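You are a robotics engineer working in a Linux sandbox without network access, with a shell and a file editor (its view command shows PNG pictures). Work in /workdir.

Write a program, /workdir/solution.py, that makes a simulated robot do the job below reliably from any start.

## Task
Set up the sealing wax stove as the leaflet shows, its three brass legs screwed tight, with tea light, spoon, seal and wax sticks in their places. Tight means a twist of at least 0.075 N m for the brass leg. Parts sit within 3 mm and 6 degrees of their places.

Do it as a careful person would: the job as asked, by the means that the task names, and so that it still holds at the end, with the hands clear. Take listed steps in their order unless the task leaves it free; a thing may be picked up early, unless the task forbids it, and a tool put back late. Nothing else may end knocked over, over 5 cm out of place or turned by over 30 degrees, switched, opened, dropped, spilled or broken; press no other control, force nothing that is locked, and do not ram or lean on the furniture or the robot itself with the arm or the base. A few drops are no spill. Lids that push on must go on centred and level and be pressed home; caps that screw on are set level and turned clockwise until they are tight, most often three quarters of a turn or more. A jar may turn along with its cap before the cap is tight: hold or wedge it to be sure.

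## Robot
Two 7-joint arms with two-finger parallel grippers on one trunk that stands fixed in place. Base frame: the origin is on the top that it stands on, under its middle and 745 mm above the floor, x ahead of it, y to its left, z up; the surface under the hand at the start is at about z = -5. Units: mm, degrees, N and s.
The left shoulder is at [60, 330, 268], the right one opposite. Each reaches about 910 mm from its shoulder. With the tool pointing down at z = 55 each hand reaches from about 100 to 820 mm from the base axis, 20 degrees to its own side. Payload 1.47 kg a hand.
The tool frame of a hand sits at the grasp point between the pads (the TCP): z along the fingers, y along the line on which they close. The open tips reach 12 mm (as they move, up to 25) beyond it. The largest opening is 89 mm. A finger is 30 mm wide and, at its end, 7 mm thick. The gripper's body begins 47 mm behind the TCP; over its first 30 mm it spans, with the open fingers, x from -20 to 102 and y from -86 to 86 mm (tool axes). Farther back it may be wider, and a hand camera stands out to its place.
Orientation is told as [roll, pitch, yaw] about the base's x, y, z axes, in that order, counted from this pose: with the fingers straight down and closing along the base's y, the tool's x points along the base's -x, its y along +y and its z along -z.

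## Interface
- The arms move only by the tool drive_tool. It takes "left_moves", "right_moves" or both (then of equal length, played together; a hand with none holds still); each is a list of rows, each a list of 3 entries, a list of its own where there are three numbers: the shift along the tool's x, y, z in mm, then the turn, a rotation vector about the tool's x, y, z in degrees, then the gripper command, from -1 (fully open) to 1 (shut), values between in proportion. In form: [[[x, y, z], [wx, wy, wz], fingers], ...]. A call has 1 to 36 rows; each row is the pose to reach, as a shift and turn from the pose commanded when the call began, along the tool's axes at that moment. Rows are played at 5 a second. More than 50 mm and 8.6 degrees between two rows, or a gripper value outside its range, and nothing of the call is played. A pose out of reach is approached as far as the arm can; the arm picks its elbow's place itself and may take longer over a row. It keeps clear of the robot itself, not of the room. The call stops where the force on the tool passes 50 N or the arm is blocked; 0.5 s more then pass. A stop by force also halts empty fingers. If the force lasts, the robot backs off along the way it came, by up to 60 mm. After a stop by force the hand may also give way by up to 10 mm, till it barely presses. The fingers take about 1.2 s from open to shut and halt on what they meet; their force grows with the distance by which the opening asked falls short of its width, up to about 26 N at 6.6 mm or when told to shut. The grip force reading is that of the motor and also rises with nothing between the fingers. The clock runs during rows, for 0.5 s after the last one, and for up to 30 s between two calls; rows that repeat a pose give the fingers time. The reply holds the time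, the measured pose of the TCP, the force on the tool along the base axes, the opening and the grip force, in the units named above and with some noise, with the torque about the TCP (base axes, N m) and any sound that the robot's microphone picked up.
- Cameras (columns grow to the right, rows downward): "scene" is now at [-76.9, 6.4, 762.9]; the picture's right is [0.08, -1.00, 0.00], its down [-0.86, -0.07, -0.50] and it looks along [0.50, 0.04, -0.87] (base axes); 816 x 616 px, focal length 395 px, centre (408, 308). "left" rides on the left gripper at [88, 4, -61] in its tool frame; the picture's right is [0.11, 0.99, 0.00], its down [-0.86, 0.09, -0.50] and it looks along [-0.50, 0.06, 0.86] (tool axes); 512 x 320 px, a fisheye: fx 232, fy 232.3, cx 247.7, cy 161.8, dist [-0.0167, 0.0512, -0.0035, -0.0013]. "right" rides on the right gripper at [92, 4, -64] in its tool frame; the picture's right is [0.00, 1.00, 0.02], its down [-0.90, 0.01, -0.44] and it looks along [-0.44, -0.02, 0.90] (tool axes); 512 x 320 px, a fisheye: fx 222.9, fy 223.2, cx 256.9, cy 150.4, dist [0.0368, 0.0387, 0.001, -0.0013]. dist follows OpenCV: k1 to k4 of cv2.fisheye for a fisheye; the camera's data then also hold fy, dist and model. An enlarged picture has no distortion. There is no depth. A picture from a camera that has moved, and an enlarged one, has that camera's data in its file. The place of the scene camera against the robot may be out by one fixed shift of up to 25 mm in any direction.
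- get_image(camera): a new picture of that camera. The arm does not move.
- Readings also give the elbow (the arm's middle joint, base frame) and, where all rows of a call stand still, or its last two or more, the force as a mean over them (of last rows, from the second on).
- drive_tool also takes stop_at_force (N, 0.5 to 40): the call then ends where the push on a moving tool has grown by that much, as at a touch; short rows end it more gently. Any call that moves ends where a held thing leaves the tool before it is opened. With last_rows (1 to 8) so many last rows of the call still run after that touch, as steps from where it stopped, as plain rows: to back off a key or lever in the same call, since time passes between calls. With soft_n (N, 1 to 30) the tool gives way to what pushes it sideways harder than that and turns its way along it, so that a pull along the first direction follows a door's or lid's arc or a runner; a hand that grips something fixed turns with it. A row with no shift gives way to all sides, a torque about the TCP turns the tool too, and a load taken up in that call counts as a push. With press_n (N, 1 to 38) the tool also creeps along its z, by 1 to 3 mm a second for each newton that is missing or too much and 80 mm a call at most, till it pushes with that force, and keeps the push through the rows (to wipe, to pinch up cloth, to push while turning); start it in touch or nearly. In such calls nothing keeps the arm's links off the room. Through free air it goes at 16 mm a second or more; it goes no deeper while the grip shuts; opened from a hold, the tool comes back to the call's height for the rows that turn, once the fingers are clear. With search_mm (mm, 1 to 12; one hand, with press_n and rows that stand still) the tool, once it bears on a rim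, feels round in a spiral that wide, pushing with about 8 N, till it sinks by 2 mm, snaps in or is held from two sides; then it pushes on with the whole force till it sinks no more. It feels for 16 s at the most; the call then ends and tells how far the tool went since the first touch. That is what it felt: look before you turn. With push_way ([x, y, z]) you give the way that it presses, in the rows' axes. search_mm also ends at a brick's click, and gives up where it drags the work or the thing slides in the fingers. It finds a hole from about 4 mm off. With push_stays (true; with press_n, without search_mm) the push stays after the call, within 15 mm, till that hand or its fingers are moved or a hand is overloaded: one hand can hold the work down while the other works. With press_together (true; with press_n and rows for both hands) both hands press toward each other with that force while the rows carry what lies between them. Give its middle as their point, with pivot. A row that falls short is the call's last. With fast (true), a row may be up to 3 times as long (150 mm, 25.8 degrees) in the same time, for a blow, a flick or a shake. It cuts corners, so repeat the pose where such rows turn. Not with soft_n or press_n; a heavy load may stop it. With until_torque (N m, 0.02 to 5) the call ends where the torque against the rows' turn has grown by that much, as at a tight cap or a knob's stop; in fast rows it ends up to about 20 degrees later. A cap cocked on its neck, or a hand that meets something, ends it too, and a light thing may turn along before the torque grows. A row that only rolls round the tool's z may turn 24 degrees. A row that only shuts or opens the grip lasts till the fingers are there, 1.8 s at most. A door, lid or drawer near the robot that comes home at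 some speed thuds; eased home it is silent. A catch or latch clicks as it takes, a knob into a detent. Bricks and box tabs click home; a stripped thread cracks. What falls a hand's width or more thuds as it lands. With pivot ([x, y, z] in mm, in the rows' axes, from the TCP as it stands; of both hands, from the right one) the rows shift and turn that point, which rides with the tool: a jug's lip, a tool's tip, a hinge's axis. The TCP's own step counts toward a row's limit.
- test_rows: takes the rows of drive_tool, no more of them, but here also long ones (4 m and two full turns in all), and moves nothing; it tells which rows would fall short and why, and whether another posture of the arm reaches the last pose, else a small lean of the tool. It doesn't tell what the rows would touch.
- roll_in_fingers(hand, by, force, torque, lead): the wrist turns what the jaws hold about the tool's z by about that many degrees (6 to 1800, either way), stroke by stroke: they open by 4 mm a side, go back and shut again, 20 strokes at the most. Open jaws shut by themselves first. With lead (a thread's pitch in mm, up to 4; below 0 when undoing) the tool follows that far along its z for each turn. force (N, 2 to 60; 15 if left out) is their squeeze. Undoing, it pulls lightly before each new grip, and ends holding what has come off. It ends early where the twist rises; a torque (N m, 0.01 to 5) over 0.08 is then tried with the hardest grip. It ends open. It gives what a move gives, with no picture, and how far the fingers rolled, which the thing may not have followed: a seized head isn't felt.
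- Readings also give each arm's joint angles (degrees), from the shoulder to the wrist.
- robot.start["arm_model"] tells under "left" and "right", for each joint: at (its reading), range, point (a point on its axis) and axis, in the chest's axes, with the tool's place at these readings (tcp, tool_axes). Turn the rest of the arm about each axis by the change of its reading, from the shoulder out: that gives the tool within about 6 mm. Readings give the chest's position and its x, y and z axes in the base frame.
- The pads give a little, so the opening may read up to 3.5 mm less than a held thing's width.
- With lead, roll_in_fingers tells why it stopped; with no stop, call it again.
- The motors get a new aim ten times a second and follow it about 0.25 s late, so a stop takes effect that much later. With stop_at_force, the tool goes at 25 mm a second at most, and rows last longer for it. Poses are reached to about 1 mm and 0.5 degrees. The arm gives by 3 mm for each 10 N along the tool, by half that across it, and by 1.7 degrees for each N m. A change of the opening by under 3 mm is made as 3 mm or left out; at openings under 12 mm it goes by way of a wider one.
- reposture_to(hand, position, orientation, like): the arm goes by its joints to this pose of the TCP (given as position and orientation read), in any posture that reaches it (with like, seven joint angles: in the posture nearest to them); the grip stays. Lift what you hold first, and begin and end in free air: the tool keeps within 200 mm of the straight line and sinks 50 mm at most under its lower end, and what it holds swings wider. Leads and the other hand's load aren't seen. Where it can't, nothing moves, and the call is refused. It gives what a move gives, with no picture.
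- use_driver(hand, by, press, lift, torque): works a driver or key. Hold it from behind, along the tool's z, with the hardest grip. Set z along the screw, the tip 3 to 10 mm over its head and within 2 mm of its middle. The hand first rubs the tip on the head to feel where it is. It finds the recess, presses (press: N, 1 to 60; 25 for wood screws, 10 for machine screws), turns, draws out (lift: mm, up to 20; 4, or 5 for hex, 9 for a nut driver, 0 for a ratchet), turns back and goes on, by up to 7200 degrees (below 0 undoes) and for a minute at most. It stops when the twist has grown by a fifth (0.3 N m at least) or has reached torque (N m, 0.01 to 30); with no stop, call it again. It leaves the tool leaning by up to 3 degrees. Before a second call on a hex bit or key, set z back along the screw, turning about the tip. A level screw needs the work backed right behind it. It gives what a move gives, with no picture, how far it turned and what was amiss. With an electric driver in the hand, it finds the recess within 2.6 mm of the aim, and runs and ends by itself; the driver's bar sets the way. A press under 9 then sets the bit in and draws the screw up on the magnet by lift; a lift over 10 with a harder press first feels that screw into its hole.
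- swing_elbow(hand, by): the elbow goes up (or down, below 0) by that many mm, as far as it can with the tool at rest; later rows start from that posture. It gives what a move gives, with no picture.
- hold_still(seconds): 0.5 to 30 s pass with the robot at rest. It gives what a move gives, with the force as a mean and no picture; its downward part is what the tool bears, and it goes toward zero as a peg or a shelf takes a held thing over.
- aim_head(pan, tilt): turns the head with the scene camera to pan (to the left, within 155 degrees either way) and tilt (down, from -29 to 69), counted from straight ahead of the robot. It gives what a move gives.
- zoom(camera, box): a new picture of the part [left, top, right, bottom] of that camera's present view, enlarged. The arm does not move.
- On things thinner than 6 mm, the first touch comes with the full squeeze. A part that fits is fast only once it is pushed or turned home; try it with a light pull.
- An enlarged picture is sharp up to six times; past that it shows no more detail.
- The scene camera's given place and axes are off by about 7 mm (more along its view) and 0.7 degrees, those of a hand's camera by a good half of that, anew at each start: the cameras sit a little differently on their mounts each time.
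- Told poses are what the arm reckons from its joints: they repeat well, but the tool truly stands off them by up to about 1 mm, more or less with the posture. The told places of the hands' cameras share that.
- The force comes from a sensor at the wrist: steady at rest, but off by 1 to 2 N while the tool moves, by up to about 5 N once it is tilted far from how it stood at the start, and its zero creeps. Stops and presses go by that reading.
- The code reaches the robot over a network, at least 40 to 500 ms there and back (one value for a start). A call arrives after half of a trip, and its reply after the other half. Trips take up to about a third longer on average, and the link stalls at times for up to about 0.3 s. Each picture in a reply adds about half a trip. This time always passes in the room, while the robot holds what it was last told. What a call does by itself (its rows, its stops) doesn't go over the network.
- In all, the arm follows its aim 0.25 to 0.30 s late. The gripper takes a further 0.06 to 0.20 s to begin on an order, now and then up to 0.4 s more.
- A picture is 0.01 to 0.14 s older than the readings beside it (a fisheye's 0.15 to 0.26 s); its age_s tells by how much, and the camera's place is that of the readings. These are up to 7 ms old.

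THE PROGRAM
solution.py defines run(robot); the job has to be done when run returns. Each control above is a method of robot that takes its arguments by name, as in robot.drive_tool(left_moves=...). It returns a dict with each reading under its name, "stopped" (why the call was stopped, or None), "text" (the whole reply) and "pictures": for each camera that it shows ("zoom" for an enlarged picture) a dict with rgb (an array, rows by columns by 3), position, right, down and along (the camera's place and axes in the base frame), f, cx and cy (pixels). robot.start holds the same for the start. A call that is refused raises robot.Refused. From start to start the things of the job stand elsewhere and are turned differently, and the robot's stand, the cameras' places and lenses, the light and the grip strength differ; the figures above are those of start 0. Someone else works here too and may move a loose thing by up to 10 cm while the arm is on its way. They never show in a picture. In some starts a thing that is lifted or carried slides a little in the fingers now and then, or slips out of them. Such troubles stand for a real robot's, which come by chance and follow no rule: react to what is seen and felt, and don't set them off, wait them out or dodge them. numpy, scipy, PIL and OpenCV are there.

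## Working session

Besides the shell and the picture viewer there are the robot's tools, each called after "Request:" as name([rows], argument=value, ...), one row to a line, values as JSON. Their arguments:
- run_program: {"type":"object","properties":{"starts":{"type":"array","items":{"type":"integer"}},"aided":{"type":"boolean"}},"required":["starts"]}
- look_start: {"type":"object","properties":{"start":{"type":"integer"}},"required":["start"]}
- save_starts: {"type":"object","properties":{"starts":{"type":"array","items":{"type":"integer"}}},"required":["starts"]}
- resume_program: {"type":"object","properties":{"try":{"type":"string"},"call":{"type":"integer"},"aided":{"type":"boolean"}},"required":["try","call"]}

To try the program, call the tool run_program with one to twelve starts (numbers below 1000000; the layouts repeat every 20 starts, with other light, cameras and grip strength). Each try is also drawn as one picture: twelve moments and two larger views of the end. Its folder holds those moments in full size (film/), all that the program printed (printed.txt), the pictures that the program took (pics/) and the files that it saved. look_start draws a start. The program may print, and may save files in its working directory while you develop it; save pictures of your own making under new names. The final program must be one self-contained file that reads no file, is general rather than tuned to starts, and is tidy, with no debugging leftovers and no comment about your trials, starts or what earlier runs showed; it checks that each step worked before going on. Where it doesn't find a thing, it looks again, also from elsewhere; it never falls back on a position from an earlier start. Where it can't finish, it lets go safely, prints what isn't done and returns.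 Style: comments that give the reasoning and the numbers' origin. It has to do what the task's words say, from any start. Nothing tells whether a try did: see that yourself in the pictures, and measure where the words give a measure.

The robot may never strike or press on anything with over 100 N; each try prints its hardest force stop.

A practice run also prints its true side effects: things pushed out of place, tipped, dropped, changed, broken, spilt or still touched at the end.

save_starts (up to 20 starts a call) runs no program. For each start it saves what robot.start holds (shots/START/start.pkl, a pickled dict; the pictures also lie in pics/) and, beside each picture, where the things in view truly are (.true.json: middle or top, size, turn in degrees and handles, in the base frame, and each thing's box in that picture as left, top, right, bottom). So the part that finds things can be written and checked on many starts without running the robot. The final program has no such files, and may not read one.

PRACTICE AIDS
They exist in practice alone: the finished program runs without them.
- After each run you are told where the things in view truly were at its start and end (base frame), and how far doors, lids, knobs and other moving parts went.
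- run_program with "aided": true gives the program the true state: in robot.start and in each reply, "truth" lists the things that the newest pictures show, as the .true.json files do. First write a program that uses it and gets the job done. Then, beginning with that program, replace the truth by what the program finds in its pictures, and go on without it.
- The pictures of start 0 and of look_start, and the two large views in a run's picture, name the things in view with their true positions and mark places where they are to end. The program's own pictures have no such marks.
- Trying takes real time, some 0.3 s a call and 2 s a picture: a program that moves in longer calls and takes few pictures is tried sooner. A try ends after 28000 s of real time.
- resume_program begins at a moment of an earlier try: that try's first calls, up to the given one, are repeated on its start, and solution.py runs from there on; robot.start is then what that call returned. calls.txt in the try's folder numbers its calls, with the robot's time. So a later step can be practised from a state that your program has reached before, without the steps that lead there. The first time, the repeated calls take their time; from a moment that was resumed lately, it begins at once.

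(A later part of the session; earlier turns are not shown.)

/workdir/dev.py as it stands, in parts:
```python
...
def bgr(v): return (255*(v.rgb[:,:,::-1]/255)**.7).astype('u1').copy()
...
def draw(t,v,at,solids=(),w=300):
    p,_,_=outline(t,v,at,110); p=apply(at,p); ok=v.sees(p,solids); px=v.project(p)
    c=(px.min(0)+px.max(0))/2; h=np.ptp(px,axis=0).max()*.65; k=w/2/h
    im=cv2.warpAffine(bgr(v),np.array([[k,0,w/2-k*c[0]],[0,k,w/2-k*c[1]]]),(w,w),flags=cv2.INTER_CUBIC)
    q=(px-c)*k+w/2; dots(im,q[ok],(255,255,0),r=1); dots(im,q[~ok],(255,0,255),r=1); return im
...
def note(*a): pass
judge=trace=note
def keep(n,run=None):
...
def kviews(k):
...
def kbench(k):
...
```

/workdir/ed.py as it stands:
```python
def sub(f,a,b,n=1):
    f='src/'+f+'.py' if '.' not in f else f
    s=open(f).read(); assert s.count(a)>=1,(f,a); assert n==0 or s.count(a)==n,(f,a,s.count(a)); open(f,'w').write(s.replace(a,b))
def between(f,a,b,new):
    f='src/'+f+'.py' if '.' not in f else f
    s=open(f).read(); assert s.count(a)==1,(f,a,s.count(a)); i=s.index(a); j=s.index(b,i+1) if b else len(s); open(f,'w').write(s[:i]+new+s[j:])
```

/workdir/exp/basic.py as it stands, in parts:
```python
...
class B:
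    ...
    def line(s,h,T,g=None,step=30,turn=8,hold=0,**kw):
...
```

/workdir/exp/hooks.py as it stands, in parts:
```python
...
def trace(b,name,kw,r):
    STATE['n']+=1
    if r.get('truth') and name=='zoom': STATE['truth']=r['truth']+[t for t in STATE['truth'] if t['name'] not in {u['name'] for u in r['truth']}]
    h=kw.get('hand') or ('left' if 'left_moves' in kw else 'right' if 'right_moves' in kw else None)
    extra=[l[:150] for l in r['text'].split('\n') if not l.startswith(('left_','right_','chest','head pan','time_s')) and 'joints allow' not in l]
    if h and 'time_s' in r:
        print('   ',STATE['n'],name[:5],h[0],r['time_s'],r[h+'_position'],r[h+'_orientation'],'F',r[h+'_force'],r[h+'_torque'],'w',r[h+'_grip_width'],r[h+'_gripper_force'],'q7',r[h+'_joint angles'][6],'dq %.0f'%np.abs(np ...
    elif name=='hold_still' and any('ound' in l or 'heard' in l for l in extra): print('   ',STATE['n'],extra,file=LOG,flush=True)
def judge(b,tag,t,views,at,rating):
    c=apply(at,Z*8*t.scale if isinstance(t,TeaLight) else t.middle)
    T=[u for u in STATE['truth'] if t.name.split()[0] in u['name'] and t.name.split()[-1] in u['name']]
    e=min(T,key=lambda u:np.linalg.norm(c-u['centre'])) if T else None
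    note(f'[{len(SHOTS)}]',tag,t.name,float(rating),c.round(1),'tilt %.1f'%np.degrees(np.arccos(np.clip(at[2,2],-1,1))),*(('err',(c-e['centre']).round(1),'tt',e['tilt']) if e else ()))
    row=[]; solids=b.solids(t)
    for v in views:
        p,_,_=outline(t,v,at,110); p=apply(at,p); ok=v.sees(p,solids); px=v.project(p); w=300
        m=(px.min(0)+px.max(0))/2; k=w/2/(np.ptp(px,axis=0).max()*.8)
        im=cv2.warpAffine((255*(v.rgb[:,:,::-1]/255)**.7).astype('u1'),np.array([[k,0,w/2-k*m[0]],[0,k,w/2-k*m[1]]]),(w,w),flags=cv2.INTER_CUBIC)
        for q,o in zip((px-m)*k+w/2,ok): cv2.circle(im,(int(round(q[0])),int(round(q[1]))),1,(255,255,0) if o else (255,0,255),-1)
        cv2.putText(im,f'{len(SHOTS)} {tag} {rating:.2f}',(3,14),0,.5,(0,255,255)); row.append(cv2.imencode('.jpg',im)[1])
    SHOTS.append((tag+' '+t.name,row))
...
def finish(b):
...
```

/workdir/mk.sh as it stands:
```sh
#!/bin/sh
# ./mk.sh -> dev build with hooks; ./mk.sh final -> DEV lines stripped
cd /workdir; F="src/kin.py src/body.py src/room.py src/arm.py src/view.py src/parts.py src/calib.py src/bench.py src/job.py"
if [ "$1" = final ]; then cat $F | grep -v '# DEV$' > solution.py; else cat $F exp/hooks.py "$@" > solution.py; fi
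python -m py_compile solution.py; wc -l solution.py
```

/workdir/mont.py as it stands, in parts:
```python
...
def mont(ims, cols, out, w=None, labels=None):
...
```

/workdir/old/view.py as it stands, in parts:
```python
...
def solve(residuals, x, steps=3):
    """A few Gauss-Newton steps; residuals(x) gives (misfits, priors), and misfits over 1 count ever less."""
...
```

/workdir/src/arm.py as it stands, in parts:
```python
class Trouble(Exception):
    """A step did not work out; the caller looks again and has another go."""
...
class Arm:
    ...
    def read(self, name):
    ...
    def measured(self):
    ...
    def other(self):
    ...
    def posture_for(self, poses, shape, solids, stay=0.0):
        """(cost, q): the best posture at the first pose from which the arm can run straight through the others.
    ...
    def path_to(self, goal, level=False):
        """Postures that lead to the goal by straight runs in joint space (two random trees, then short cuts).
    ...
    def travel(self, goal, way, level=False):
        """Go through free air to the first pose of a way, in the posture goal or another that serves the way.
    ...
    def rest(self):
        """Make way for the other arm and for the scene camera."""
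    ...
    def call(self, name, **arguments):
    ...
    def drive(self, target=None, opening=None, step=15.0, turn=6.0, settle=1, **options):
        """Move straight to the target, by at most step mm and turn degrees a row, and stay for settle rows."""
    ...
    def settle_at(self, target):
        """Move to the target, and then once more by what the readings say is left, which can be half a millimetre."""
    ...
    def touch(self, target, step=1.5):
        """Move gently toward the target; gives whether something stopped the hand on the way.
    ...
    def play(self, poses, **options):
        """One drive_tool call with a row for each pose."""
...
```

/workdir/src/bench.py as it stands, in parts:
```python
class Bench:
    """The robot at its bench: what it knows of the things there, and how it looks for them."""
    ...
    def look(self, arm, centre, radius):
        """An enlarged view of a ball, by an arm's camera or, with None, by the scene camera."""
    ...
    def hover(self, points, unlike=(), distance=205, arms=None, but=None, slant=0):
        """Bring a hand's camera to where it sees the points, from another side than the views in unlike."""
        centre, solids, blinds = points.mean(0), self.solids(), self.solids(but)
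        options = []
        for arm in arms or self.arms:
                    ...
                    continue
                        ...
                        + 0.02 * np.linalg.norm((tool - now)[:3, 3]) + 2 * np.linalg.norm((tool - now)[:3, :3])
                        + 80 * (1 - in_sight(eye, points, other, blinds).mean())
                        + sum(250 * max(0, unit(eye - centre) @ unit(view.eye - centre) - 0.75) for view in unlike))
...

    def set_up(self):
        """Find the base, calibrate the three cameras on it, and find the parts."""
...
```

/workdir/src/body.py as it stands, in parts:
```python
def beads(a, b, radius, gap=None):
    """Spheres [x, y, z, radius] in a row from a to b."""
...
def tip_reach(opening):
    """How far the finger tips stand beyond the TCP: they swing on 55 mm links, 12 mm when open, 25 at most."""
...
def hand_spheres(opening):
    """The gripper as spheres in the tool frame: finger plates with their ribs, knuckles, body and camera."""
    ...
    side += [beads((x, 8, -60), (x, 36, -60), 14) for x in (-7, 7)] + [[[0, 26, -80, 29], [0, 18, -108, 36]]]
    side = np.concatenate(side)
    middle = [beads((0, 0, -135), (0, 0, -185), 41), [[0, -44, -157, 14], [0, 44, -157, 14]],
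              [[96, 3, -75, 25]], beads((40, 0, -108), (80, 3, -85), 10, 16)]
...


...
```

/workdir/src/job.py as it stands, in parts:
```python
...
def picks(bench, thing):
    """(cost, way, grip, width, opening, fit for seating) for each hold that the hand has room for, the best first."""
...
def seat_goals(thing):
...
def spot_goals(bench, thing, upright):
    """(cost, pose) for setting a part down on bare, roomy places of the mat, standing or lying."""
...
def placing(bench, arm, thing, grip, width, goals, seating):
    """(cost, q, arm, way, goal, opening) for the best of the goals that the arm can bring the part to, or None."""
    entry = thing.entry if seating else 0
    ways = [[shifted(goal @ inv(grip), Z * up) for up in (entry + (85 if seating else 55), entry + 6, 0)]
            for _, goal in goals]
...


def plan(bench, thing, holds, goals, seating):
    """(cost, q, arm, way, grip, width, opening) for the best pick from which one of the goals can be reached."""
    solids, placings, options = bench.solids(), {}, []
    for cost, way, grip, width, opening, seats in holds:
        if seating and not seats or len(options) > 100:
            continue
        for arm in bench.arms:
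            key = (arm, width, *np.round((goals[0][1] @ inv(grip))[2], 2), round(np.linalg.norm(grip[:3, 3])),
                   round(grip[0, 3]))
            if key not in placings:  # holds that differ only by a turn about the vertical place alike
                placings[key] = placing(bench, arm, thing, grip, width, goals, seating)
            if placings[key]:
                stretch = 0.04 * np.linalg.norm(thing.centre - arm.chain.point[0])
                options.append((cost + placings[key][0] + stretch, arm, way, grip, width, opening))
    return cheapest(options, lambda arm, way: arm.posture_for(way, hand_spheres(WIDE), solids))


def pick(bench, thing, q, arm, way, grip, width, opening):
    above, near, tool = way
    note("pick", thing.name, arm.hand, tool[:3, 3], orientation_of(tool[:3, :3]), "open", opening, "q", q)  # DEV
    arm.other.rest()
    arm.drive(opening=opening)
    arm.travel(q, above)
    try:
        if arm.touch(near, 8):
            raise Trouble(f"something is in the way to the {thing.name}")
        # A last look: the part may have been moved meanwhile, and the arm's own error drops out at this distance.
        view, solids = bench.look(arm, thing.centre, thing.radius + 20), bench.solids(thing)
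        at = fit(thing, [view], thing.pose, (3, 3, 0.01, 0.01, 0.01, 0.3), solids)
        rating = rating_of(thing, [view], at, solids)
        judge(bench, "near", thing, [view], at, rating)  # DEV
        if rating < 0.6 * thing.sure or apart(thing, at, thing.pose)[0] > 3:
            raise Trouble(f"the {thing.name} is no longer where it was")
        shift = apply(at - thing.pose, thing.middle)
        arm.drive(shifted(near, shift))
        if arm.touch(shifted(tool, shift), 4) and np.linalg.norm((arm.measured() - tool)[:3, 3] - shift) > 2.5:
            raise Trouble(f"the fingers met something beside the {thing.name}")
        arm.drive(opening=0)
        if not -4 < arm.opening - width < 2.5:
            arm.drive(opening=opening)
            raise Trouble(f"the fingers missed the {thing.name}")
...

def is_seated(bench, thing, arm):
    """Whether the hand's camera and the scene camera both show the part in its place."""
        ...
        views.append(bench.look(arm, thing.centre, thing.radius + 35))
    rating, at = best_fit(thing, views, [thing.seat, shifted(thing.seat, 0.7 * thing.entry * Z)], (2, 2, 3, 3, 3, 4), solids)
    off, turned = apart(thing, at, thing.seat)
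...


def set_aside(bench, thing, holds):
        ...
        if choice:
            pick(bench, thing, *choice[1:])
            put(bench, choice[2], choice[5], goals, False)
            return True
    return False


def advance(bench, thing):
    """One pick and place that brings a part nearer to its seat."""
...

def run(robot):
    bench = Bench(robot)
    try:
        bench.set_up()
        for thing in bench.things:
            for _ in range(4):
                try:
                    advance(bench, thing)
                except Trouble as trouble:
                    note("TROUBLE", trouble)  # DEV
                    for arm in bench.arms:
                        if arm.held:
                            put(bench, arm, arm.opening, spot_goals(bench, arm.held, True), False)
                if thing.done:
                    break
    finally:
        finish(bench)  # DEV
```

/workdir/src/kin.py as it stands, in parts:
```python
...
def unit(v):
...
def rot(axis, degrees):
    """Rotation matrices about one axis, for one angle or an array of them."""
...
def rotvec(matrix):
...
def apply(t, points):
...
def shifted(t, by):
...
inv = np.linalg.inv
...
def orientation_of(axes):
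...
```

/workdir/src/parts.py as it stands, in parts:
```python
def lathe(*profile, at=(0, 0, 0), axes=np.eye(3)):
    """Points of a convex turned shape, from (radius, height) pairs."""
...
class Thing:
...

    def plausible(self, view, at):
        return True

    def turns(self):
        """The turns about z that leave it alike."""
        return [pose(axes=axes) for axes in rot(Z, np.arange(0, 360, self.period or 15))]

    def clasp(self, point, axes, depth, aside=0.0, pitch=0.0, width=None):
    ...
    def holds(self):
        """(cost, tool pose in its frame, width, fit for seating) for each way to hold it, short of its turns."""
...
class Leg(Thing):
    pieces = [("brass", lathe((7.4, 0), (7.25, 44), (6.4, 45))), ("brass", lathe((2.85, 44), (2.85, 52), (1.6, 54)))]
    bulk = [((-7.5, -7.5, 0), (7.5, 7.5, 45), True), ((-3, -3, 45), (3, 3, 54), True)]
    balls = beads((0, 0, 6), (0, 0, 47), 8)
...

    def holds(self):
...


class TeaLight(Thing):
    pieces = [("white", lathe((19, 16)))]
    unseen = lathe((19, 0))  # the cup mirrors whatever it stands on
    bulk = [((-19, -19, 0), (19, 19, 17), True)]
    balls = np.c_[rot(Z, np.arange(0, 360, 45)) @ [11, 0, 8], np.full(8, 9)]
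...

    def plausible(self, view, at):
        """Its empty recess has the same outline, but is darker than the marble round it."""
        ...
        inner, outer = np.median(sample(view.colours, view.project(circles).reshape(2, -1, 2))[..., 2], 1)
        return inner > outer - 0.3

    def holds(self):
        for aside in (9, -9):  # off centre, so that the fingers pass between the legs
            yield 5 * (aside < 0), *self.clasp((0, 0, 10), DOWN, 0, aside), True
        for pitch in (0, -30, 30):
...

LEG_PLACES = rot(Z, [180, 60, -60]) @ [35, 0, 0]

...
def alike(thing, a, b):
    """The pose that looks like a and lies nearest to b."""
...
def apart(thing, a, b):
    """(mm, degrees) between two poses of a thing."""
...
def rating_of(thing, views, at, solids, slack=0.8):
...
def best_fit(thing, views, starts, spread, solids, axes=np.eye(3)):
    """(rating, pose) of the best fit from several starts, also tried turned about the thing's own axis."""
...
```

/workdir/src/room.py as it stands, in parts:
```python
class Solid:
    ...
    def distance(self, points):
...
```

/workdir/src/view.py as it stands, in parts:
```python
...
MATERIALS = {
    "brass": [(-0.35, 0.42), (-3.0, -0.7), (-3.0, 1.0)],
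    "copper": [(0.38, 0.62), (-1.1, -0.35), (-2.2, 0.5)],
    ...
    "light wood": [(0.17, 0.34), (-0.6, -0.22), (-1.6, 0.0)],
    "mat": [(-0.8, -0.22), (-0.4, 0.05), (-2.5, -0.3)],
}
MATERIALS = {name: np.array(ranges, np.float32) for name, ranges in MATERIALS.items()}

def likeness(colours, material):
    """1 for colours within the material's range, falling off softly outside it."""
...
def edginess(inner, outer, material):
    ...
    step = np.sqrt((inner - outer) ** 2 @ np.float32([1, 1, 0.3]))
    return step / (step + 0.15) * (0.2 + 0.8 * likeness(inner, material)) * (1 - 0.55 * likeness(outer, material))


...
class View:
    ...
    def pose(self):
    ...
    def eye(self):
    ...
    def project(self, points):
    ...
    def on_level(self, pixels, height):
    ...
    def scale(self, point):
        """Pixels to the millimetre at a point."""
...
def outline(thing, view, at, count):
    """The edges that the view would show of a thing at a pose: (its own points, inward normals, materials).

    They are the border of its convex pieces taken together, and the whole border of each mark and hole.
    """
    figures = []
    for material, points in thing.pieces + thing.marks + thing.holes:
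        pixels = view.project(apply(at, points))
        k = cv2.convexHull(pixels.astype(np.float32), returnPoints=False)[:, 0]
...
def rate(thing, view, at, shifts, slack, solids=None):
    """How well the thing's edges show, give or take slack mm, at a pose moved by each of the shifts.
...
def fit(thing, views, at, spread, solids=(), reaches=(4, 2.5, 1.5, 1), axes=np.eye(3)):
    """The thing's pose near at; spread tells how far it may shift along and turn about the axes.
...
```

```bash
cd /workdir; grep -c 'spheres_aside\|self.asked\|stuck' src/arm.py; grep -n 'slant' src/bench.py | cut -c1-100; grep -n '"any"\|range(15, 120' src/*.py | cut -c1-100; ls ed.py runs | tail -4
```

```text
10
61:    def hover(self, points, unlike=(), distance=205, arms=None, but=None, slant=0):
69:                axes = rot(Z, yaw) @ DOWN @ rot(Y, lean - slant)
src/parts.py:139:        for yaw in range(15, 120, 30):  # the jaws measure it 3 mm narrower in thes
011_start102
012_start102
013_start102
013_start113
```

```bash
cd /workdir; python - <<'E'
from ed import *
sub('view','"brass": [(-0.35, 0.42)','"brass": [(-0.75, 0.42)')
sub('view','''    "mat": [(-0.8, -0.22), (-0.4, 0.05), (-2.5, -0.3)],
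''','''    "mat": [(-0.8, -0.22), (-0.4, 0.05), (-2.5, -0.3)],
    "any": [(-np.inf, np.inf)] * 3,
''')
sub('view','''    return step / (step + 0.15) * (0.2 + 0.8 * likeness(inner, material)) * (1 - 0.55 * likeness(outer, material))
''','''    match = (0.2 + 0.8 * likeness(inner, material)) * (1 - 0.55 * likeness(outer, material))
    return step / (step + 0.15) * np.where(np.isinf(material[..., 0, 0]), 0.85, match)
''')
sub('view','''    They are the border of its convex pieces taken together, and the whole border of each mark and hole.
    """
    figures = []
    for material, points in thing.pieces + thing.marks + thing.holes:
''','''    They are the border of its convex pieces taken together, and the whole border of each mark and hole.
    """
    figures, from_above = [], unit(view.eye - apply(at, thing.middle)) @ at[:3, 2] > 0.3
    for material, points in thing.pieces + thing.marks * int(from_above) + thing.holes:
''')
sub('parts','''    bulk = [((-7.5, -7.5, 0)''','''    marks = [("any", lathe((7.25, 44)))]
    bulk = [((-7.5, -7.5, 0)''')
sub('parts','''    pieces = [("white", lathe((19, 16)))]
    unseen = lathe((19, 0))  # the cup mirrors whatever it stands on
''','''    pieces = [("white", lathe((19, 16))), ("any", lathe((19, 0), (19, 14)))]  # the cup mirrors what it stands on
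    marks = pieces[:1]
''')
E
time python v2.py | sed 's/ | mel.*//' ; time python v4.py >/dev/null; python v6.py | grep -v '^  ' | cut -c1-200
```

```text
0 29s bra 87 85 80(8) 64X | tea 52 30X | woo 55 15X
1 18s bra 81 74 65(5) 65X | tea 69 30X | woo 60 9X
2 38s bra 84 81 80 65X | tea 50 24X | woo 64 8X
3 17s bra 82 81 79 63X | tea 66 28X | woo 58 9X
4 17s bra 84 83 80 58(10) | tea 41 41(14) | woo 35(8) 9X
5 19s bra 88 88 83 62X | tea 65 29X | woo 41(6) 9X
6 27s bra 86 82 82 57X | tea 64 28X | woo 64 9X
7 21s bra 85 82 81 62X | tea 65 35X | woo 63 11X
8 19s bra 85 84 81 64X | tea 47(13) 44 | woo 41(6) 5X
9 23s bra 81 79 79 47X | tea 66 27X | woo 58 8X
10 21s bra 89 88 85 68X | tea 65 30X | woo 59 12X
11 21s bra 81 80 78 66X | tea 65 32X | woo 60 7X
12 16s bra 85 72 47X 46X | tea 54 48(14) | woo 62 7X
13 25s bra 81(3) 80 79 58(8) | tea 65 29X | woo 41 17X
14 21s bra 85 85 84 61X | tea 67 28X | woo 59 8X
15 17s bra 85 84 74 58X | tea 65 33X | woo 62 14X
16 23s bra 83(4) 81 50(10) 48X | tea 68 26X | woo 59 10X
17 20s bra 82 79 75 47X | tea 66 29X | woo 56 11X
18 21s bra 86 80 78 50(12) | tea 67 30X | woo 65 11X
19 21s bra 81 81 75 58X | tea 66 30X | woo 60 11X
bra z -0.01+-0.43 worst [('19 bra', 1.3), ('4 bra', 1.8)] low [('19 bra', 56), ('1 bra', 70), ('2 bra', 73)] tilt [89.01 90.06 90.89 92.05]
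red z 0.03+-0.40 worst [('5 red', 1.6), ('16 red', 1.7)] low [('7 red', 37), ('11 red', 61), ('1 red', 63)] tilt [0.06 0.3  0.43 0.63]
blu z 0.02+-0.38 worst [('18 blu', 1.2), ('4 blu', 1.3)] low [('10 blu', 60), ('4 blu', 62), ('9 blu', 62)] tilt [0.06 0.23 0.33 0.69]
tea z 0.35+-0.22 worst [('12 tea', 1.4), ('4 tea', 1.8)] low [('12 tea', 66), ('4 tea', 66), ('19 tea', 69)] tilt [0.27 0.49 0.62 0.66]
woo z 0.31+-0.36 worst [('11 woo', 1.0), ('5 woo', 1.1)] low [('5 woo', 35), ('4 woo', 44), ('13 woo', 47)] tilt [0.1  0.42 0.53 8.82]
sea z 0.28+-0.37 worst [('19 sea', 1.4), ('4 sea', 1.9)] low [('8 sea', 49), ('7 sea', 61), ('12 sea', 61)] tilt [0.07 0.12 0.18 0.23]
mel z 0.28+-0.90 worst [('16 mel', 1.9), ('19 mel', 2.0)] low [('19 mel', 56), ('6 mel', 63), ('0 mel', 65)] tilt [0.87 7.97 8.25 8.43]
real	3m43.160s
user	6m53.716s
sys	0m9.552s

real	3m6.220s
user	5m56.750s
sys	0m4.010s
```

```bash
cd /workdir; python - <<'E'
from ed import *
sub('parts','''    pieces = [("white", lathe((19, 16))), ("any", lathe((19, 0), (19, 14)))]  # the cup mirrors what it stands on
    marks = pieces[:1]
''','''    pieces = [("white", lathe((19, 16)))]
    unseen = lathe((19, 0))  # the cup mirrors whatever it stands on
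''')
sub('parts','''    def plausible(self, view, at):
        return True
''','''    def plausible(self, view, at):
        return True

    def off_the_mat(self):
        """How it looks in the fingers or in its seat."""
        return self
''')
sub('parts','''        return inner > outer - 0.3
''','''        return inner > outer - 0.3

    def off_the_mat(self):
        return TeaLightWithCup(self.name, self.scale)
''')
sub('parts','''LEG_PLACES = ''','''class TeaLightWithCup(TeaLight):
    pieces = [("any", lathe((19, 0), (19, 16)))]
    marks = [("any", lathe((19, 16)))]


LEG_PLACES = ''')
between('job','def plan(bench','def is_seated','''def plan(bench, thing, holds, goals, seating):
    """(q, arm, way, grip, width, opening) for the best pick from which one of the goals can be reached, or None."""
    solids, placings, blocked, found = bench.solids(), {}, set(), []
    for cost, way, grip, width, opening, seats in holds:
        if len(found) > 40 or found and cost > found[0][1] + 25:
            break
        for arm in bench.arms if seats or not seating else []:
            # Holds that differ only by a turn about the vertical place alike; those that only shift reach alike.
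            kind = (arm, width, *np.round((goals[0][1] @ inv(grip))[2], 2), round(np.linalg.norm(grip[:3, 3])),
                    round(grip[0, 3]))
            bearing = (arm, *np.round(way[2][:3, :3], 2).flat)
            if bearing in blocked or not placings.get(kind, True):
                continue
            posture = arm.posture_for(way, hand_spheres(opening), solids)
            if not posture:
                blocked.add(bearing)
                continue
            if kind not in placings:
                placings[kind] = placing(bench, arm, thing, grip, width, goals, seating)
            if placings[kind]:
                stretch = 0.04 * np.linalg.norm(thing.centre - arm.chain.point[0])
                found.append((cost + 0.2 * posture[0] + placings[kind][0] + stretch, cost,
                              posture[1], arm, way, grip, width, opening))
    return min(found, key=first)[2:] if found else None


def pick(bench, thing, q, arm, way, grip, width, opening):
    above, near, tool = way
    note("pick", thing.name, arm.hand, tool[:3, 3], orientation_of(tool[:3, :3]), "open", opening, "q", q)  # DEV
    arm.other.rest()
    arm.drive(opening=opening)
    arm.travel(q, way)
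    if arm.touch(near, 8):
        arm.drive(above)
        raise Trouble(f"something is in the way to the {thing.name}")
    try:
        # A last look: the part may have been moved meanwhile, and the arm's own error drops out at this distance.
        view, solids = bench.look(arm, thing.centre, thing.radius + 20), bench.solids(thing)
        at = fit(thing, [view], thing.pose, (3, 3, 0.01, 0.01, 0.01, 0.3), solids)
        rating = rating_of(thing, [view], at, solids)
        judge(bench, "near", thing, [view], at, rating)  # DEV
        if rating < 0.6 * thing.sure or apart(thing, at, thing.pose)[0] > 3:
            raise Trouble(f"the {thing.name} is no longer where it was")
        for aside in (0, 1.2, -1.2):  # the widest part leaves the fingers less than a millimetre of room
            shift = apply(at - thing.pose, thing.middle) + aside * tool[:3, 1]
            arm.settle_at(shifted(near, shift))
            arm.touch(shifted(tool, shift), 2.5)
            if np.linalg.norm((arm.measured() - tool)[:3, 3] - shift) < 2.5:
                break
            arm.drive(shifted(near, shift), step=5)
        else:
            raise Trouble(f"the fingers met something beside the {thing.name}")
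        # Far enough under its width for the full squeeze, yet not shut, as the tips go deeper on their way.
        arm.drive(opening=max(width - 11, 0))
        if not -4.5 < arm.opening - width < 3:
            arm.drive(opening=opening)
            raise Trouble(f"the fingers missed the {thing.name}")
        arm.held, arm.grip, thing.pose = thing, grip, None
        arm.nominal = grip  # DEV
    finally:
        arm.drive(near, step=5)
        arm.drive(above)


def sighting(bench, eye, arm, seating):
    """A view of the held part; over the base it is shifted to fit the base itself. Gives the shift too."""
    thing, at = arm.held, arm.measured() @ arm.grip
    view = bench.look(eye, apply(at, thing.middle / 2), thing.radius + 35)
    stray = np.zeros(3)
    if seating:
        thing.pose, base = at, bench.base
        stray = (base.pose - fit(base, [view], base.pose, (1, 1, 0.01, 0.001, 0.001, 0.001), bench.solids(),
                                 (2.5, 1.5, 1)))[:3, 3]
        thing.pose, view.told = None, shifted(view.told, stray)
    return view, stray


def in_fingers(thing, views, tool, grip, opening, solids):
    """(rating, pose) of a held part if it has kept its place in the fingers, and the same if it has slid."""
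    at = tool @ grip
    # Between the pads it can only slide and turn in their plane.
    shifts = np.array(list(product(np.arange(-12, 12.1, 1.5), [0], np.arange(-12, 15.1, 1.5)))) @ tool[:3, :3].T
    pads, tried = tool @ pose((0, 0, tip_reach(opening) - 6)), []
    for pitch in range(-24, 25, 6):
        turned = pads @ pose(axes=rot(Y, pitch)) @ inv(pads) @ at
        ratings = sum(rate(thing, view, turned, shifts, 1.5, solids) for view in views)
        tried.append((ratings.max(), shifted(turned, shifts[ratings.argmax()])))
    starts = [at] + [start for _, start in sorted(tried, key=first)[-2:]]
    return (best_fit(thing, views, [at], (0.7, 0.3, 0.4, 0.2, 0.3, 0.5), solids, tool[:3, :3]),
            best_fit(thing, views, starts, (5, 0.4, 5, 1, 8, 3), solids, tool[:3, :3]))


def weigh_up(bench, arm, seating):
    """Correct arm.grip by what the cameras show; gives how far the arm truly stands from its told place."""
    thing, solids = arm.held.off_the_mat(), bench.solids()
    own, stray = sighting(bench, arm, arm, seating)
    views, tool = [own, sighting(bench, None, arm, seating)[0]], shifted(arm.measured(), stray)
    if seating:
        try:
            bench.hover(apply(tool @ arm.grip, thing.points[::11]), views, 250, [arm.other], slant=35)
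            views.append(sighting(bench, arm.other, arm, seating)[0])
        except Trouble:
            note("no side view")  # DEV
            pass
        arm.other.rest()
    kept, slid = in_fingers(thing, views, tool, arm.grip, arm.opening, solids)
    own_gain = rating_of(thing, [own], slid[1], solids) / rating_of(thing, [own], kept[1], solids)
    rating, at = slid if slid[0] > 1.1 * kept[0] and own_gain > 1.12 else kept
    judge(bench, "held", arm.held, views, at, rating)  # DEV
    change = inv(tool) @ at @ inv(arm.grip)  # DEV
    note("grip change", apply(inv(tool) @ at - arm.grip, thing.middle), rotvec(change[:3, :3]), "kept %.2f slid %.2f own %.2f" % (kept[0], slid[0], own_gain))  # DEV
    arm.grip = inv(tool) @ at
    return stray


def line_up(bench, arm, goal, height, seating):
    """Bring the held part to a height straight over the goal; gives the tool's told pose with the part at the goal."""
    thing = arm.held
    for _ in range(4):
        stray = weigh_up(bench, arm, seating)
        now = arm.measured() @ arm.grip
        wanted = shifted(alike(thing, goal, now), -stray)
        tool = wanted @ inv(arm.grip)
        off, turned = apart(thing, shifted(wanted, height * Z), now)
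        note("line up", off, turned)  # DEV
        if turned > 25:
            raise Trouble(f"the {thing.name} has turned too far in the fingers")
        arm.settle_at(shifted(tool, height * Z))
        if off < 2 and turned < 2:
            break
    return tool


def put(bench, arm, width, goals, seating):
    """Carry the held part to the best of the goals, lower it until it bears, and let go."""
    thing = arm.held
    choice = placing(bench, arm, thing, arm.grip, width, goals, seating)
    if not choice:
        raise Trouble(f"no room to set the {thing.name} down")
    _, q, _, way, goal, opening = choice
    above, near, tool = way
    note("put", thing.name, seating, tool[:3, 3], orientation_of(tool[:3, :3]), "open", opening, "q", q)  # DEV
    height = (near - tool)[2, 3]
    arm.travel(q, way, level=type(thing) is Spoon)
    try:
        arm.touch(near, 8)
        if seating:
            insert(bench, arm, goal, height)
        else:
            tool = line_up(bench, arm, goal, height, False)
            arm.touch(shifted(tool, -5 * Z))
        if seating and type(thing) is Leg:
            screw(arm, thing)
        arm.held, thing.pose = None, goal
        arm.drive(opening=opening)
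    finally:
        arm.drive(shifted(arm.aim, (height + 15) * Z), step=5)
        arm.drive(shifted(arm.aim, max((above - arm.aim)[2, 3], 0) * Z))


def insert(bench, arm, goal, height):
    thing = arm.held
    proud = 5 if type(thing) is Leg else 1.3  # a leg sinks only to the start of its thread
    for _ in range(3):
        tool = line_up(bench, arm, goal, height, True)
        arm.touch(shifted(tool, -2.5 * Z))
        note("short of seat", arm.measured()[2, 3] - tool[2, 3])  # DEV
        if arm.measured()[2, 3] - tool[2, 3] > proud:
            arm.drive(settle=2, press_n=6, search_mm=2.5, push_way=(-arm.aim[2, :3]).tolist())
            note("short of seat after search", arm.measured()[2, 3] - tool[2, 3])  # DEV
        if arm.measured()[2, 3] - tool[2, 3] <= proud:
            return
        arm.drive(shifted(tool, height * Z), step=4)
    raise Trouble(f"the {thing.name} does not go into its seat")


def screw(arm, leg):
    """Screw on the leg that the hand has just set on its stud."""
    stud = pose((arm.measured() @ arm.grip)[:3, 3])
    spare = lambda: arm.chain.high[6] - 8 - arm.q[6] * np.sign(arm.chain.axis[6] @ arm.chain.tool[:3, 2])
    note("spare", spare())  # DEV
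    start = arm.aim
    arm.play([stud @ pose(-Z * turn / 360, rot(Z, -turn)) @ inv(stud) @ start
              for turn in np.linspace(0, min(spare(), 90), 16)[1:]], until_torque=0.12)
    arm.held, leg.pose = None, leg.seat
    arm.drive(opening=leg.width + 10)
    hold = next(leg.holds())[1]
    arm.settle_at(alike(leg, stud, arm.aim @ inv(hold)) @ hold)
    for _ in range(4):
        reply = arm.call("roll_in_fingers", hand=arm.hand, by=1800, lead=leg.scale, torque=0.1)
        arm.aim = arm.measured()
        if "twist" in reply["text"]:
            break
    note("roll keys", [key for key in reply if not key.startswith(("left", "right"))], reply["stopped"])  # DEV
    arm.drive(opening=leg.width + 8)
    if spare() < 60:
        arm.drive(arm.aim @ pose(axes=rot(Z, -60)), turn=20)
    arm.call("hold_still", seconds=2)
    note("zero", arm.read("torque"))  # DEV
    arm.drive(opening=0)
    for _ in range(6):
        arm.drive(arm.aim @ pose(axes=rot(Z, 7)), turn=3.5, settle=0, until_torque=0.16)
    for _ in range(4):
        arm.call("hold_still", seconds=2)
        note("twist", arm.read("torque"))  # DEV


''')
sub('job','''            pick(bench, thing, *choice[1:])
            put(bench, choice[2], choice[5], goals, False)''','''            pick(bench, thing, *choice)
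            put(bench, choice[1], choice[4], goals, False)''')
sub('job','''        pick(bench, thing, *choice[1:])
        put(bench, choice[2], choice[5], seat_goals(thing), True)
        thing.done = is_seated(bench, thing, choice[2])''','''        pick(bench, thing, *choice)
        put(bench, choice[1], choice[4], seat_goals(thing), True)
        thing.done = is_seated(bench, thing, choice[1])''')
sub('job','best_fit(thing, views, [thing.seat,','best_fit(thing.off_the_mat(), views, [thing.seat,')
sub('job','entry + 6, 0)','entry + 10, 0)')
between('job','def run(robot)',None,'''def run(robot):
    bench = Bench(robot)
    try:
        bench.set_up()
        for thing in bench.things:
            for _ in range(4):
                if STATE["n"] > 1150:  # DEV
                    return  # DEV
                try:
                    advance(bench, thing)
                except Trouble as trouble:
                    note("TROUBLE", trouble)  # DEV
                    for arm in bench.arms:
                        if arm.held:
                            put(bench, arm, arm.opening, spot_goals(bench, arm.held, True), False)
                    bench.rest()
                if thing.done:
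                    break
    finally:
        finish(bench)  # DEV
''')
sub('exp/hooks.py','''    row=[]; solids''','''    if tag=='held' and e:
        a=next(a for a in b.arms if a.held); m=Z*8*t.scale if isinstance(t,TeaLight) else t.middle
        note('true slide',(apply(inv(a.measured()),e['centre'])-apply(a.nominal,m)).round(1),'tilt',e['tilt'],'nominal %.1f'%np.degrees(np.arccos(np.clip((a.measured()@a.nominal)[2,2],-1,1))))
    row=[]; solids''')
sub('exp/hooks.py','p,_,_=outline(t,v,at,110)',"p,_,_=outline(t.off_the_mat() if tag in('held','seated') else t,v,at,110)")
sub('exp/hooks.py',"('left_','right_','chest','head pan','time_s')","('left_','right_','chest','head pan','time_s','stops so far')")
sub('exp/hooks.py',"l[:150] for l","l.split('; the commanded')[0].replace('the force on the tool changed by as much as was asked','touch')[:110] for l")
E
./mk.sh; cat > w3.py <<'E'
from dev import *
K=keep(113)
for i in (98,18,21,36,68,70,53):
    b,t=kbench(K[i]); t.pose=K[i]['at']; t0=time.time()
    if i==98: b.things[5].pose=b.things[5].seat
    if i in(68,70,53): b.things[2].pose=b.things[2].seat
    H=picks(b,t); t1=time.time(); up=t.upright
    c=plan(b,t,H,seat_goals(t) if up else spot_goals(b,t,True),up)
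    print(i,t.name,len(H),'%.1f %.1f'%(t1-t0,time.time()-t1),c and (c[1].hand,c[0],orientation_of(c[2][2][:3,:3]),c[5]))
for a in b.arms: print(a.chain.high[6],a.chain.axis[6]@a.chain.tool[:3,2])
for i in (23,41,55,72,82,105):
    b,t=kbench(K[i]); a=min(b.arms,key=lambda a:a.measured()[2,3]); a.held=t; V=kviews(K[i]); t0=time.time()
    o=a.other
    def tr(q,way,level=False): print(t.name,a.hand,a.measured()[:3,3],'side',q,way[0][:3,3],orientation_of(way[0][:3,:3]),len(o.path_to(q)))
    o.travel=tr
    b.hover(apply(a.measured()@a.grip,t.points[::11]),V,250,[o],slant=35)
    k,s=in_fingers(t.off_the_mat(),V,a.measured(),a.grip,a.opening,b.solids()); print('   %.2f %.2f'%(k[0],s[0]),np.array(apart(t,k[1],s[1])),'%.1fs'%(time.time()-t0))
E
python w3.py
```

```text
1785 solution.py
98 seal 1012 1.5 7.9 ('right', array([ 40.77, -38.42,   2.  , 157.28,  -0.09,  86.11,  -3.  ]), array([   0.06,  -25.01, -134.93]), np.float64(39.91125425512946))
18 brass leg 116 0.9 21.2 ('left', array([  55.93,  -32.12,    0.4 ,  170.83,  -10.88,   28.32, -149.  ]), array([ -0.  , -14.41, -34.29]), np.float64(30.944533909455913))
21 brass leg 500 1.1 2.6 ('left', array([ 24.58, -18.47,  -0.33, 149.04,  -0.04,  49.26, 123.  ]), array([  0.1 ,  -0.16, -81.29]), np.float64(30.944533909455913))
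36 brass leg 54 0.9 14.2 ('right', array([  64.48,   24.1 ,    2.13,  110.43,   -6.67,   91.87, -164.5 ]), array([-20.65,  42.8 ,  45.75]), np.float64(22.944533909455913))
68 stove ring 12 0.0 0.6 ('left', array([ -1.14, -36.5 ,   0.53, 170.6 ,  19.39,  48.  ,  73.  ]), array([  0.49, -13.96, -93.04]), np.float64(88.7))
70 stove ring 12 0.0 1.3 ('left', array([ 18.48, -31.26,   0.63, 168.26,   0.34,  43.25, 159.5 ]), array([ -0.01,   0.27, -39.27]), np.float64(88.7))
53 tea light 86 0.1 3.2 ('left', array([ 44.29,   3.33,  -0.34, 132.18,   0.24,  44.69,  30.5 ]), array([  0.02,  -0.25, 166.73]), np.float64(53.859485903954976))
175.0 -1.000000221546547
175.0 1.0000000079138351
brass leg left [295.2  26.1  85.7] side [ 87.99 -13.91   1.59 144.94 -42.61  57.06 -64.  ] [175.7   28.06 177.15] [  0. -35.   0.] 3
   0.39 0.46 [ 8.05 19.82] 1.8s
brass leg right [265.2 -27.1  85.8] side [ 85.38 -42.69   2.44 168.57 -42.95  42.26 -93.  ] [152.12  28.93 180.9 ] [ -0. -35. -30.] 3
   0.32 0.46 [12.36 20.75] 0.9s
tea light left [288.6 -14.6  98. ] side [112.17 -61.38 -33.64 172.94 -70.13  64.76 -86.  ] [190.68 -66.18 170.02] [  0. -35.  30.] 5
   0.27 0.48 [ 3.13 28.4 ] 2.2s
stove ring left [271.2   4.6  99.1] side [ 44.8   40.98  -1.39  65.89   9.   107.24  13.5 ] [399.49  49.17 184.94] [   0.  -35. -150.] 2
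   0.32 0.36 [0.64 0.67] 0.7s
spoon right [295.8 -69.6 123.7] side [ 23.89  12.71   3.82 108.39  28.6   80.61  47.5 ] [400.64  25.82 200.19] [   0.  -35. -150.] 1
   0.42 0.46 [0.6  0.36] 0.4s
red wax stick right [ 338.6 -112.5  112.6] side [ 95.95  15.06   0.1  126.41 -60.99  65.28 -43.  ] [ 181.34 -120.5   124.58] [  0. -53.   0.] 2
   0.56 0.61 [1.1  1.66] 0.6s
```

```bash
cd /workdir; python - <<'E'
from ed import *
sub('bench','but=None, slant=0):','but=None, abeam=0 * Z):')
sub('bench','rot(Y, lean - slant)','rot(Y, lean - 38 * abeam.any())')
sub('bench','''                        + 80 * (1 - in_sight''','''                        - 200 * abs(unit(eye - centre) @ abeam)
                        + 80 * (1 - in_sight''')
sub('job','''            bench.hover(apply(tool @ arm.grip, thing.points[::11]), views, 250, [arm.other], slant=35)
''','''            points = apply(tool @ arm.grip, thing.points[thing.points[:, 2] < 10][::5])
            bench.hover(points, distance=250, arms=[arm.other], abeam=tool[:3, 1])
''')
E
cat > w3.py <<'E'
from dev import *
K=keep(113); ims=[]
for i in (23,33,41,55,65,72,82,105):
    b,t=kbench(K[i]); a=min(b.arms,key=lambda a:a.measured()[2,3]); a.held=t; V=kviews(K[i]); t0=time.time()
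    o=a.other; t=t.off_the_mat()
    def tr(q,way,level=False): print(t.name,a.hand,a.measured()[:3,3],'side',q,way[0][:3,3],orientation_of(way[0][:3,:3]),len(o.path_to(q)))
    o.travel=tr; tool=a.measured()
    b.hover(apply(tool@a.grip,t.points[t.points[:,2]<10][::5]),distance=250,arms=[o],abeam=tool[:3,1])
    k,s=in_fingers(t,V,a.measured(),a.grip,a.opening,b.solids()); print('   ',[[round(float(rating_of(t,[v],p[1],b.solids())),2) for v in V] for p in (k,s)],np.array(apart(t,k[1],s[1])),'%.1fs'%(time.time()-t0))
    if i in (23,41,65): ims+=[draw(t,v,p[1],b.solids()) for v in V for p in (k,s)]
mont(ims,6,'pics/m.png',260)
E
python w3.py
```

```text
brass leg left [295.2  26.1  85.7] side [ 25.58  -2.24  -3.95 141.04  45.94  57.64  50.5 ] [355.91 -82.51 131.76] [  0. -38. 120.] 1
    [[0.59, 0.2], [0.42, 0.49]] [ 8.05 19.82] 0.5s
brass leg left [325.5 -26.2  86. ] side [ 15.81 -25.79  -0.22 164.6   56.29  45.34  63.  ] [ 323.82 -150.56  132.06] [  0. -38.  90.] 1
    [[0.53, 0.22], [0.5, 0.34]] [ 9.03 12.32] 0.5s
brass leg right [265.2 -27.1  85.8] side [-10.48 -56.34   0.19 171.92  38.76  76.13  66.  ] [254.88 225.09 182.42] [  0. -38. -90.] 1
    [[0.52, 0.11], [0.46, 0.45]] [12.36 20.75] 0.5s
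tea light left [288.6 -14.6  98. ] side [  6.72  10.34  -2.16 136.12  51.32  74.61  31.  ] [ 366.62 -135.85  112.02] [  0. -56. 120.] 1
    [[0.29, 0.24], [0.54, 0.42]] [ 3.13 28.4 ] 0.5s
tea light left [288.5 -15.2  64.5] side [  9.13  -2.78   7.25 143.19  44.61  59.19  46.  ] [ 355.4  -117.51  121.39] [  0. -38. 120.] 1
    [[0.56, 0.17], [0.62, 0.14]] [ 9.13 16.09] 0.6s
stove ring left [271.2   4.6  99.1] side [ 42.88  46.39   1.17  58.55   8.31 111.99  14.5 ] [403.89  51.73 178.83] [   0.  -38. -150.] 2
    [[0.47, 0.17], [0.55, 0.17]] [0.64 0.67] 0.8s
spoon right [295.8 -69.6 123.7] side [ 91.62 -15.49   1.81 146.54 -44.35  60.42 -60.  ] [164.26 -16.9  179.85] [  0. -38.   0.] 2
    [[0.34, 0.49], [0.34, 0.59]] [0.6  0.36] 0.7s
red wax stick right [ 338.6 -112.5  112.6] side [ 41.52 -10.49   1.45 153.7   73.48  28.28  68.5 ] [324.69  18.93 125.98] [  0. -38. -90.] 1
    [[0.64, 0.48], [0.63, 0.58]] [1.1  1.66] 0.3s
```

View /workdir/pics/m.png

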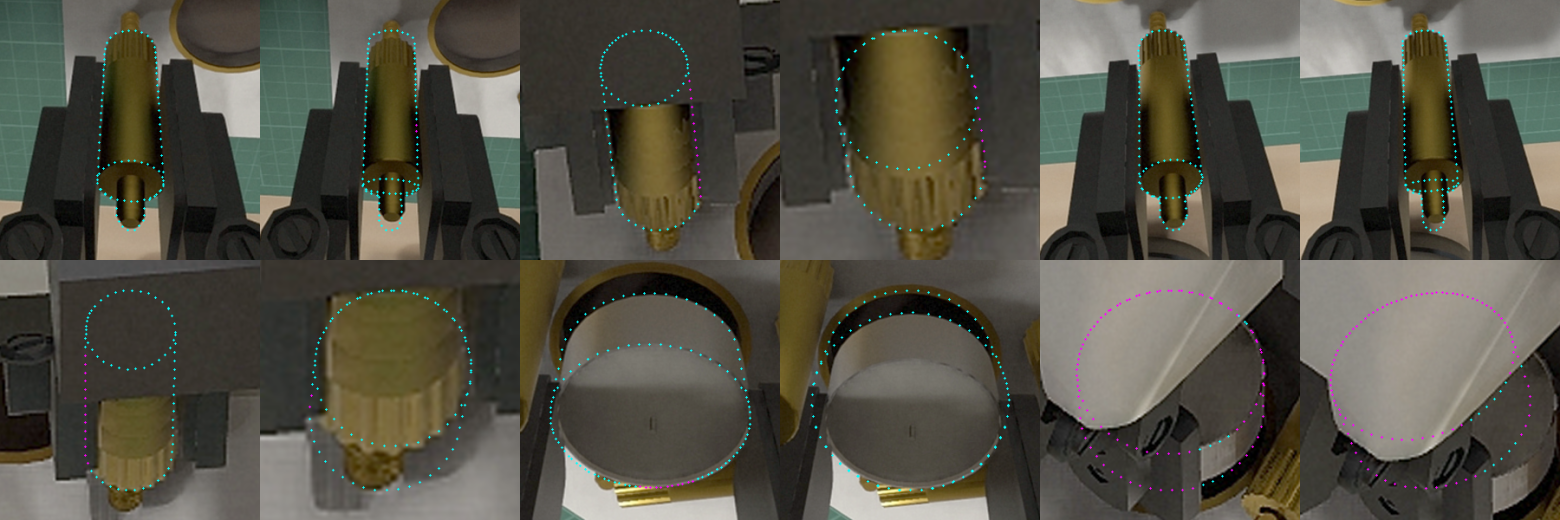

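```bash
cd /workdir; cat > w2.py <<'E'
from dev import *
K=keep(113); ims=[]
for i in (23,41,24,105):
    v=kviews(K[i])[1]; im=bgr(v); j=im.copy()
    for s in v.arms: 
        p=v.project(s[:3]); 
        if np.abs(p).max()<3000: cv2.circle(j,(int(p[0]),int(p[1])),int(s[3]*v.scale(s[:3])),(0,0,255),-1)
    ims.append(cv2.addWeighted(im,.85,j,.15,0)[:,100:716])
mont(ims,4,'pics/m.png',390)
E
python w2.py
```

```text
(no output)
```

View /workdir/pics/m.png

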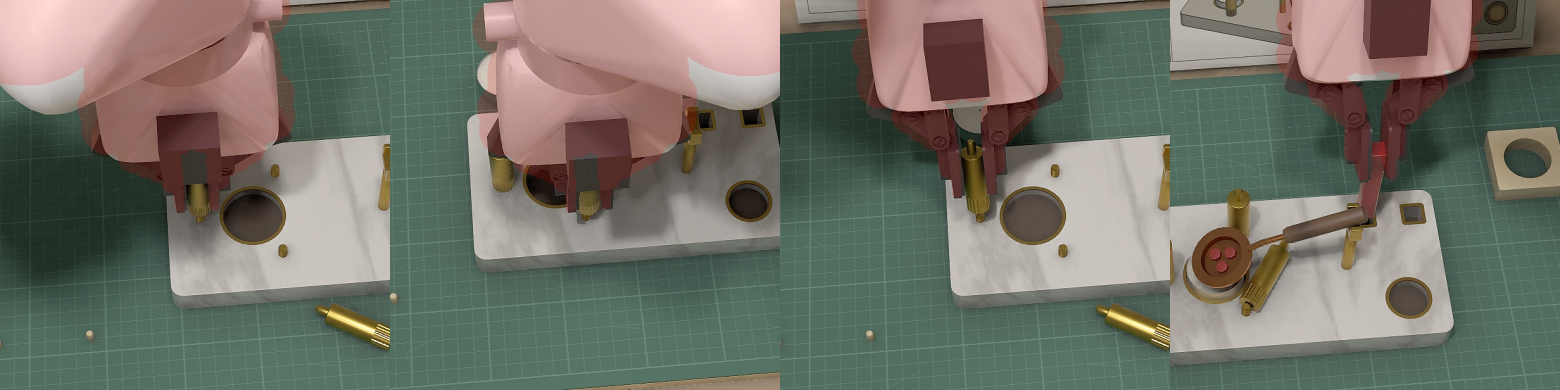

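```bash
cd /workdir; cat > w2.py <<'E'
from dev import *
K=keep(113); S={}
for i in (23,41,24,105,72,82,55,77):
    b,t=kbench(K[i]); a=min(b.arms,key=lambda a:a.measured()[2,3]); S[i]=(kviews(K[i])[1],a.measured())
def tri(obs):
    A=np.zeros((3,3)); B=np.zeros(3)
    for i,p in obs.items():
        v,T=S[i]; p=np.array(p)*616/390+[100,0]; e=apply(inv(T),v.eye); d=unit(apply(inv(T),v.on_level(p,0))-e); M=np.eye(3)-np.outer(d,d); A+=M; B+=M@e
    return np.linalg.solve(A,B)
print(tri({23:(160,153),41:(180,165),24:(150,100),105:(198,57)}),tri({23:(219,150),41:(240,162),24:(209,97),105:(256,54)}),tri({23:(158,116),41:(177,121),24:(144,22)}),tri({23:(216,113),41:(238,119),24:(203,19)}))
E
python w2.py
```

```text
[-30.16 -14.7  -68.03] [-30.94  18.44 -67.64] [ -33.43  -14.41 -118.17] [ -34.24   16.66 -117.57]
```

```bash
cd /workdir; sed -i '$d' w2.py; cat >> w2.py <<'E'
print(tri({23:(163,181),41:(181,190),24:(150,100),105:(198,57)}),tri({23:(219,179),41:(240,187),24:(209,97),105:(256,54)}),tri({23:(157,125),41:(177,135),24:(143,48)}))
ims=[]
for i,(v,T) in S.items():
    im=bgr(v); C=np.array(list(product((-60,-20),(-17,17),(-120,-97)))); P=v.project(apply(T,C))
    for a in range(8):
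        for b in range(a):
            if (C[a]!=C[b]).sum()==1: cv2.line(im,tuple(P[a].astype(int)),tuple(P[b].astype(int)),(0,255,255),1)
    c=P.mean(0); ims.append(cv2.warpAffine(im,np.array([[1,0,130-c[0]],[0,1,130-c[1]]]),(260,260)))
mont(ims,8,'pics/m.png',200)
E
python w2.py
```

```text
[-52.35 -15.22 -80.4 ] [-53.63  16.24 -80.43] [-29.41 -15.91 -99.74]
```

View /workdir/pics/m.png

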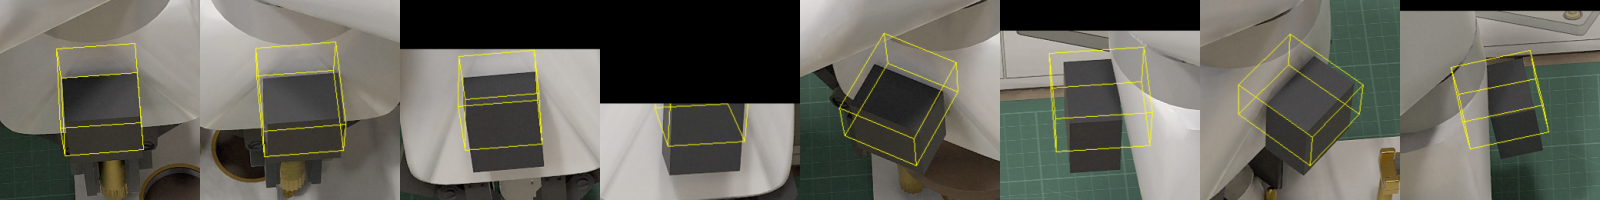

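```bash
cd /workdir; python - <<'E'
from ed import *
sub('body','''    side = np.concatenate(side)
''','''    side = np.concatenate(side + [beads((-42, 6, -90), (-42, 6, -110), 17)])  # the box on the gripper's back
''')
E
./mk.sh; python w3.py | grep '\[\['
```

```text
1787 solution.py
    [[0.59, 0.2], [0.42, 0.49]] [ 8.05 19.82] 0.4s
    [[0.53, 0.22], [0.5, 0.34]] [ 9.03 12.32] 0.4s
    [[0.52, 0.11], [0.46, 0.45]] [12.36 20.75] 0.4s
    [[0.29, 0.24], [0.54, 0.42]] [ 3.13 28.4 ] 0.4s
    [[0.56, 0.17], [0.62, 0.14]] [ 9.13 16.09] 0.5s
    [[0.47, 0.17], [0.55, 0.17]] [0.64 0.67] 0.7s
    [[0.34, 0.49], [0.34, 0.59]] [0.6  0.36] 0.8s
    [[0.64, 0.48], [0.63, 0.58]] [1.1  1.66] 0.3s
```

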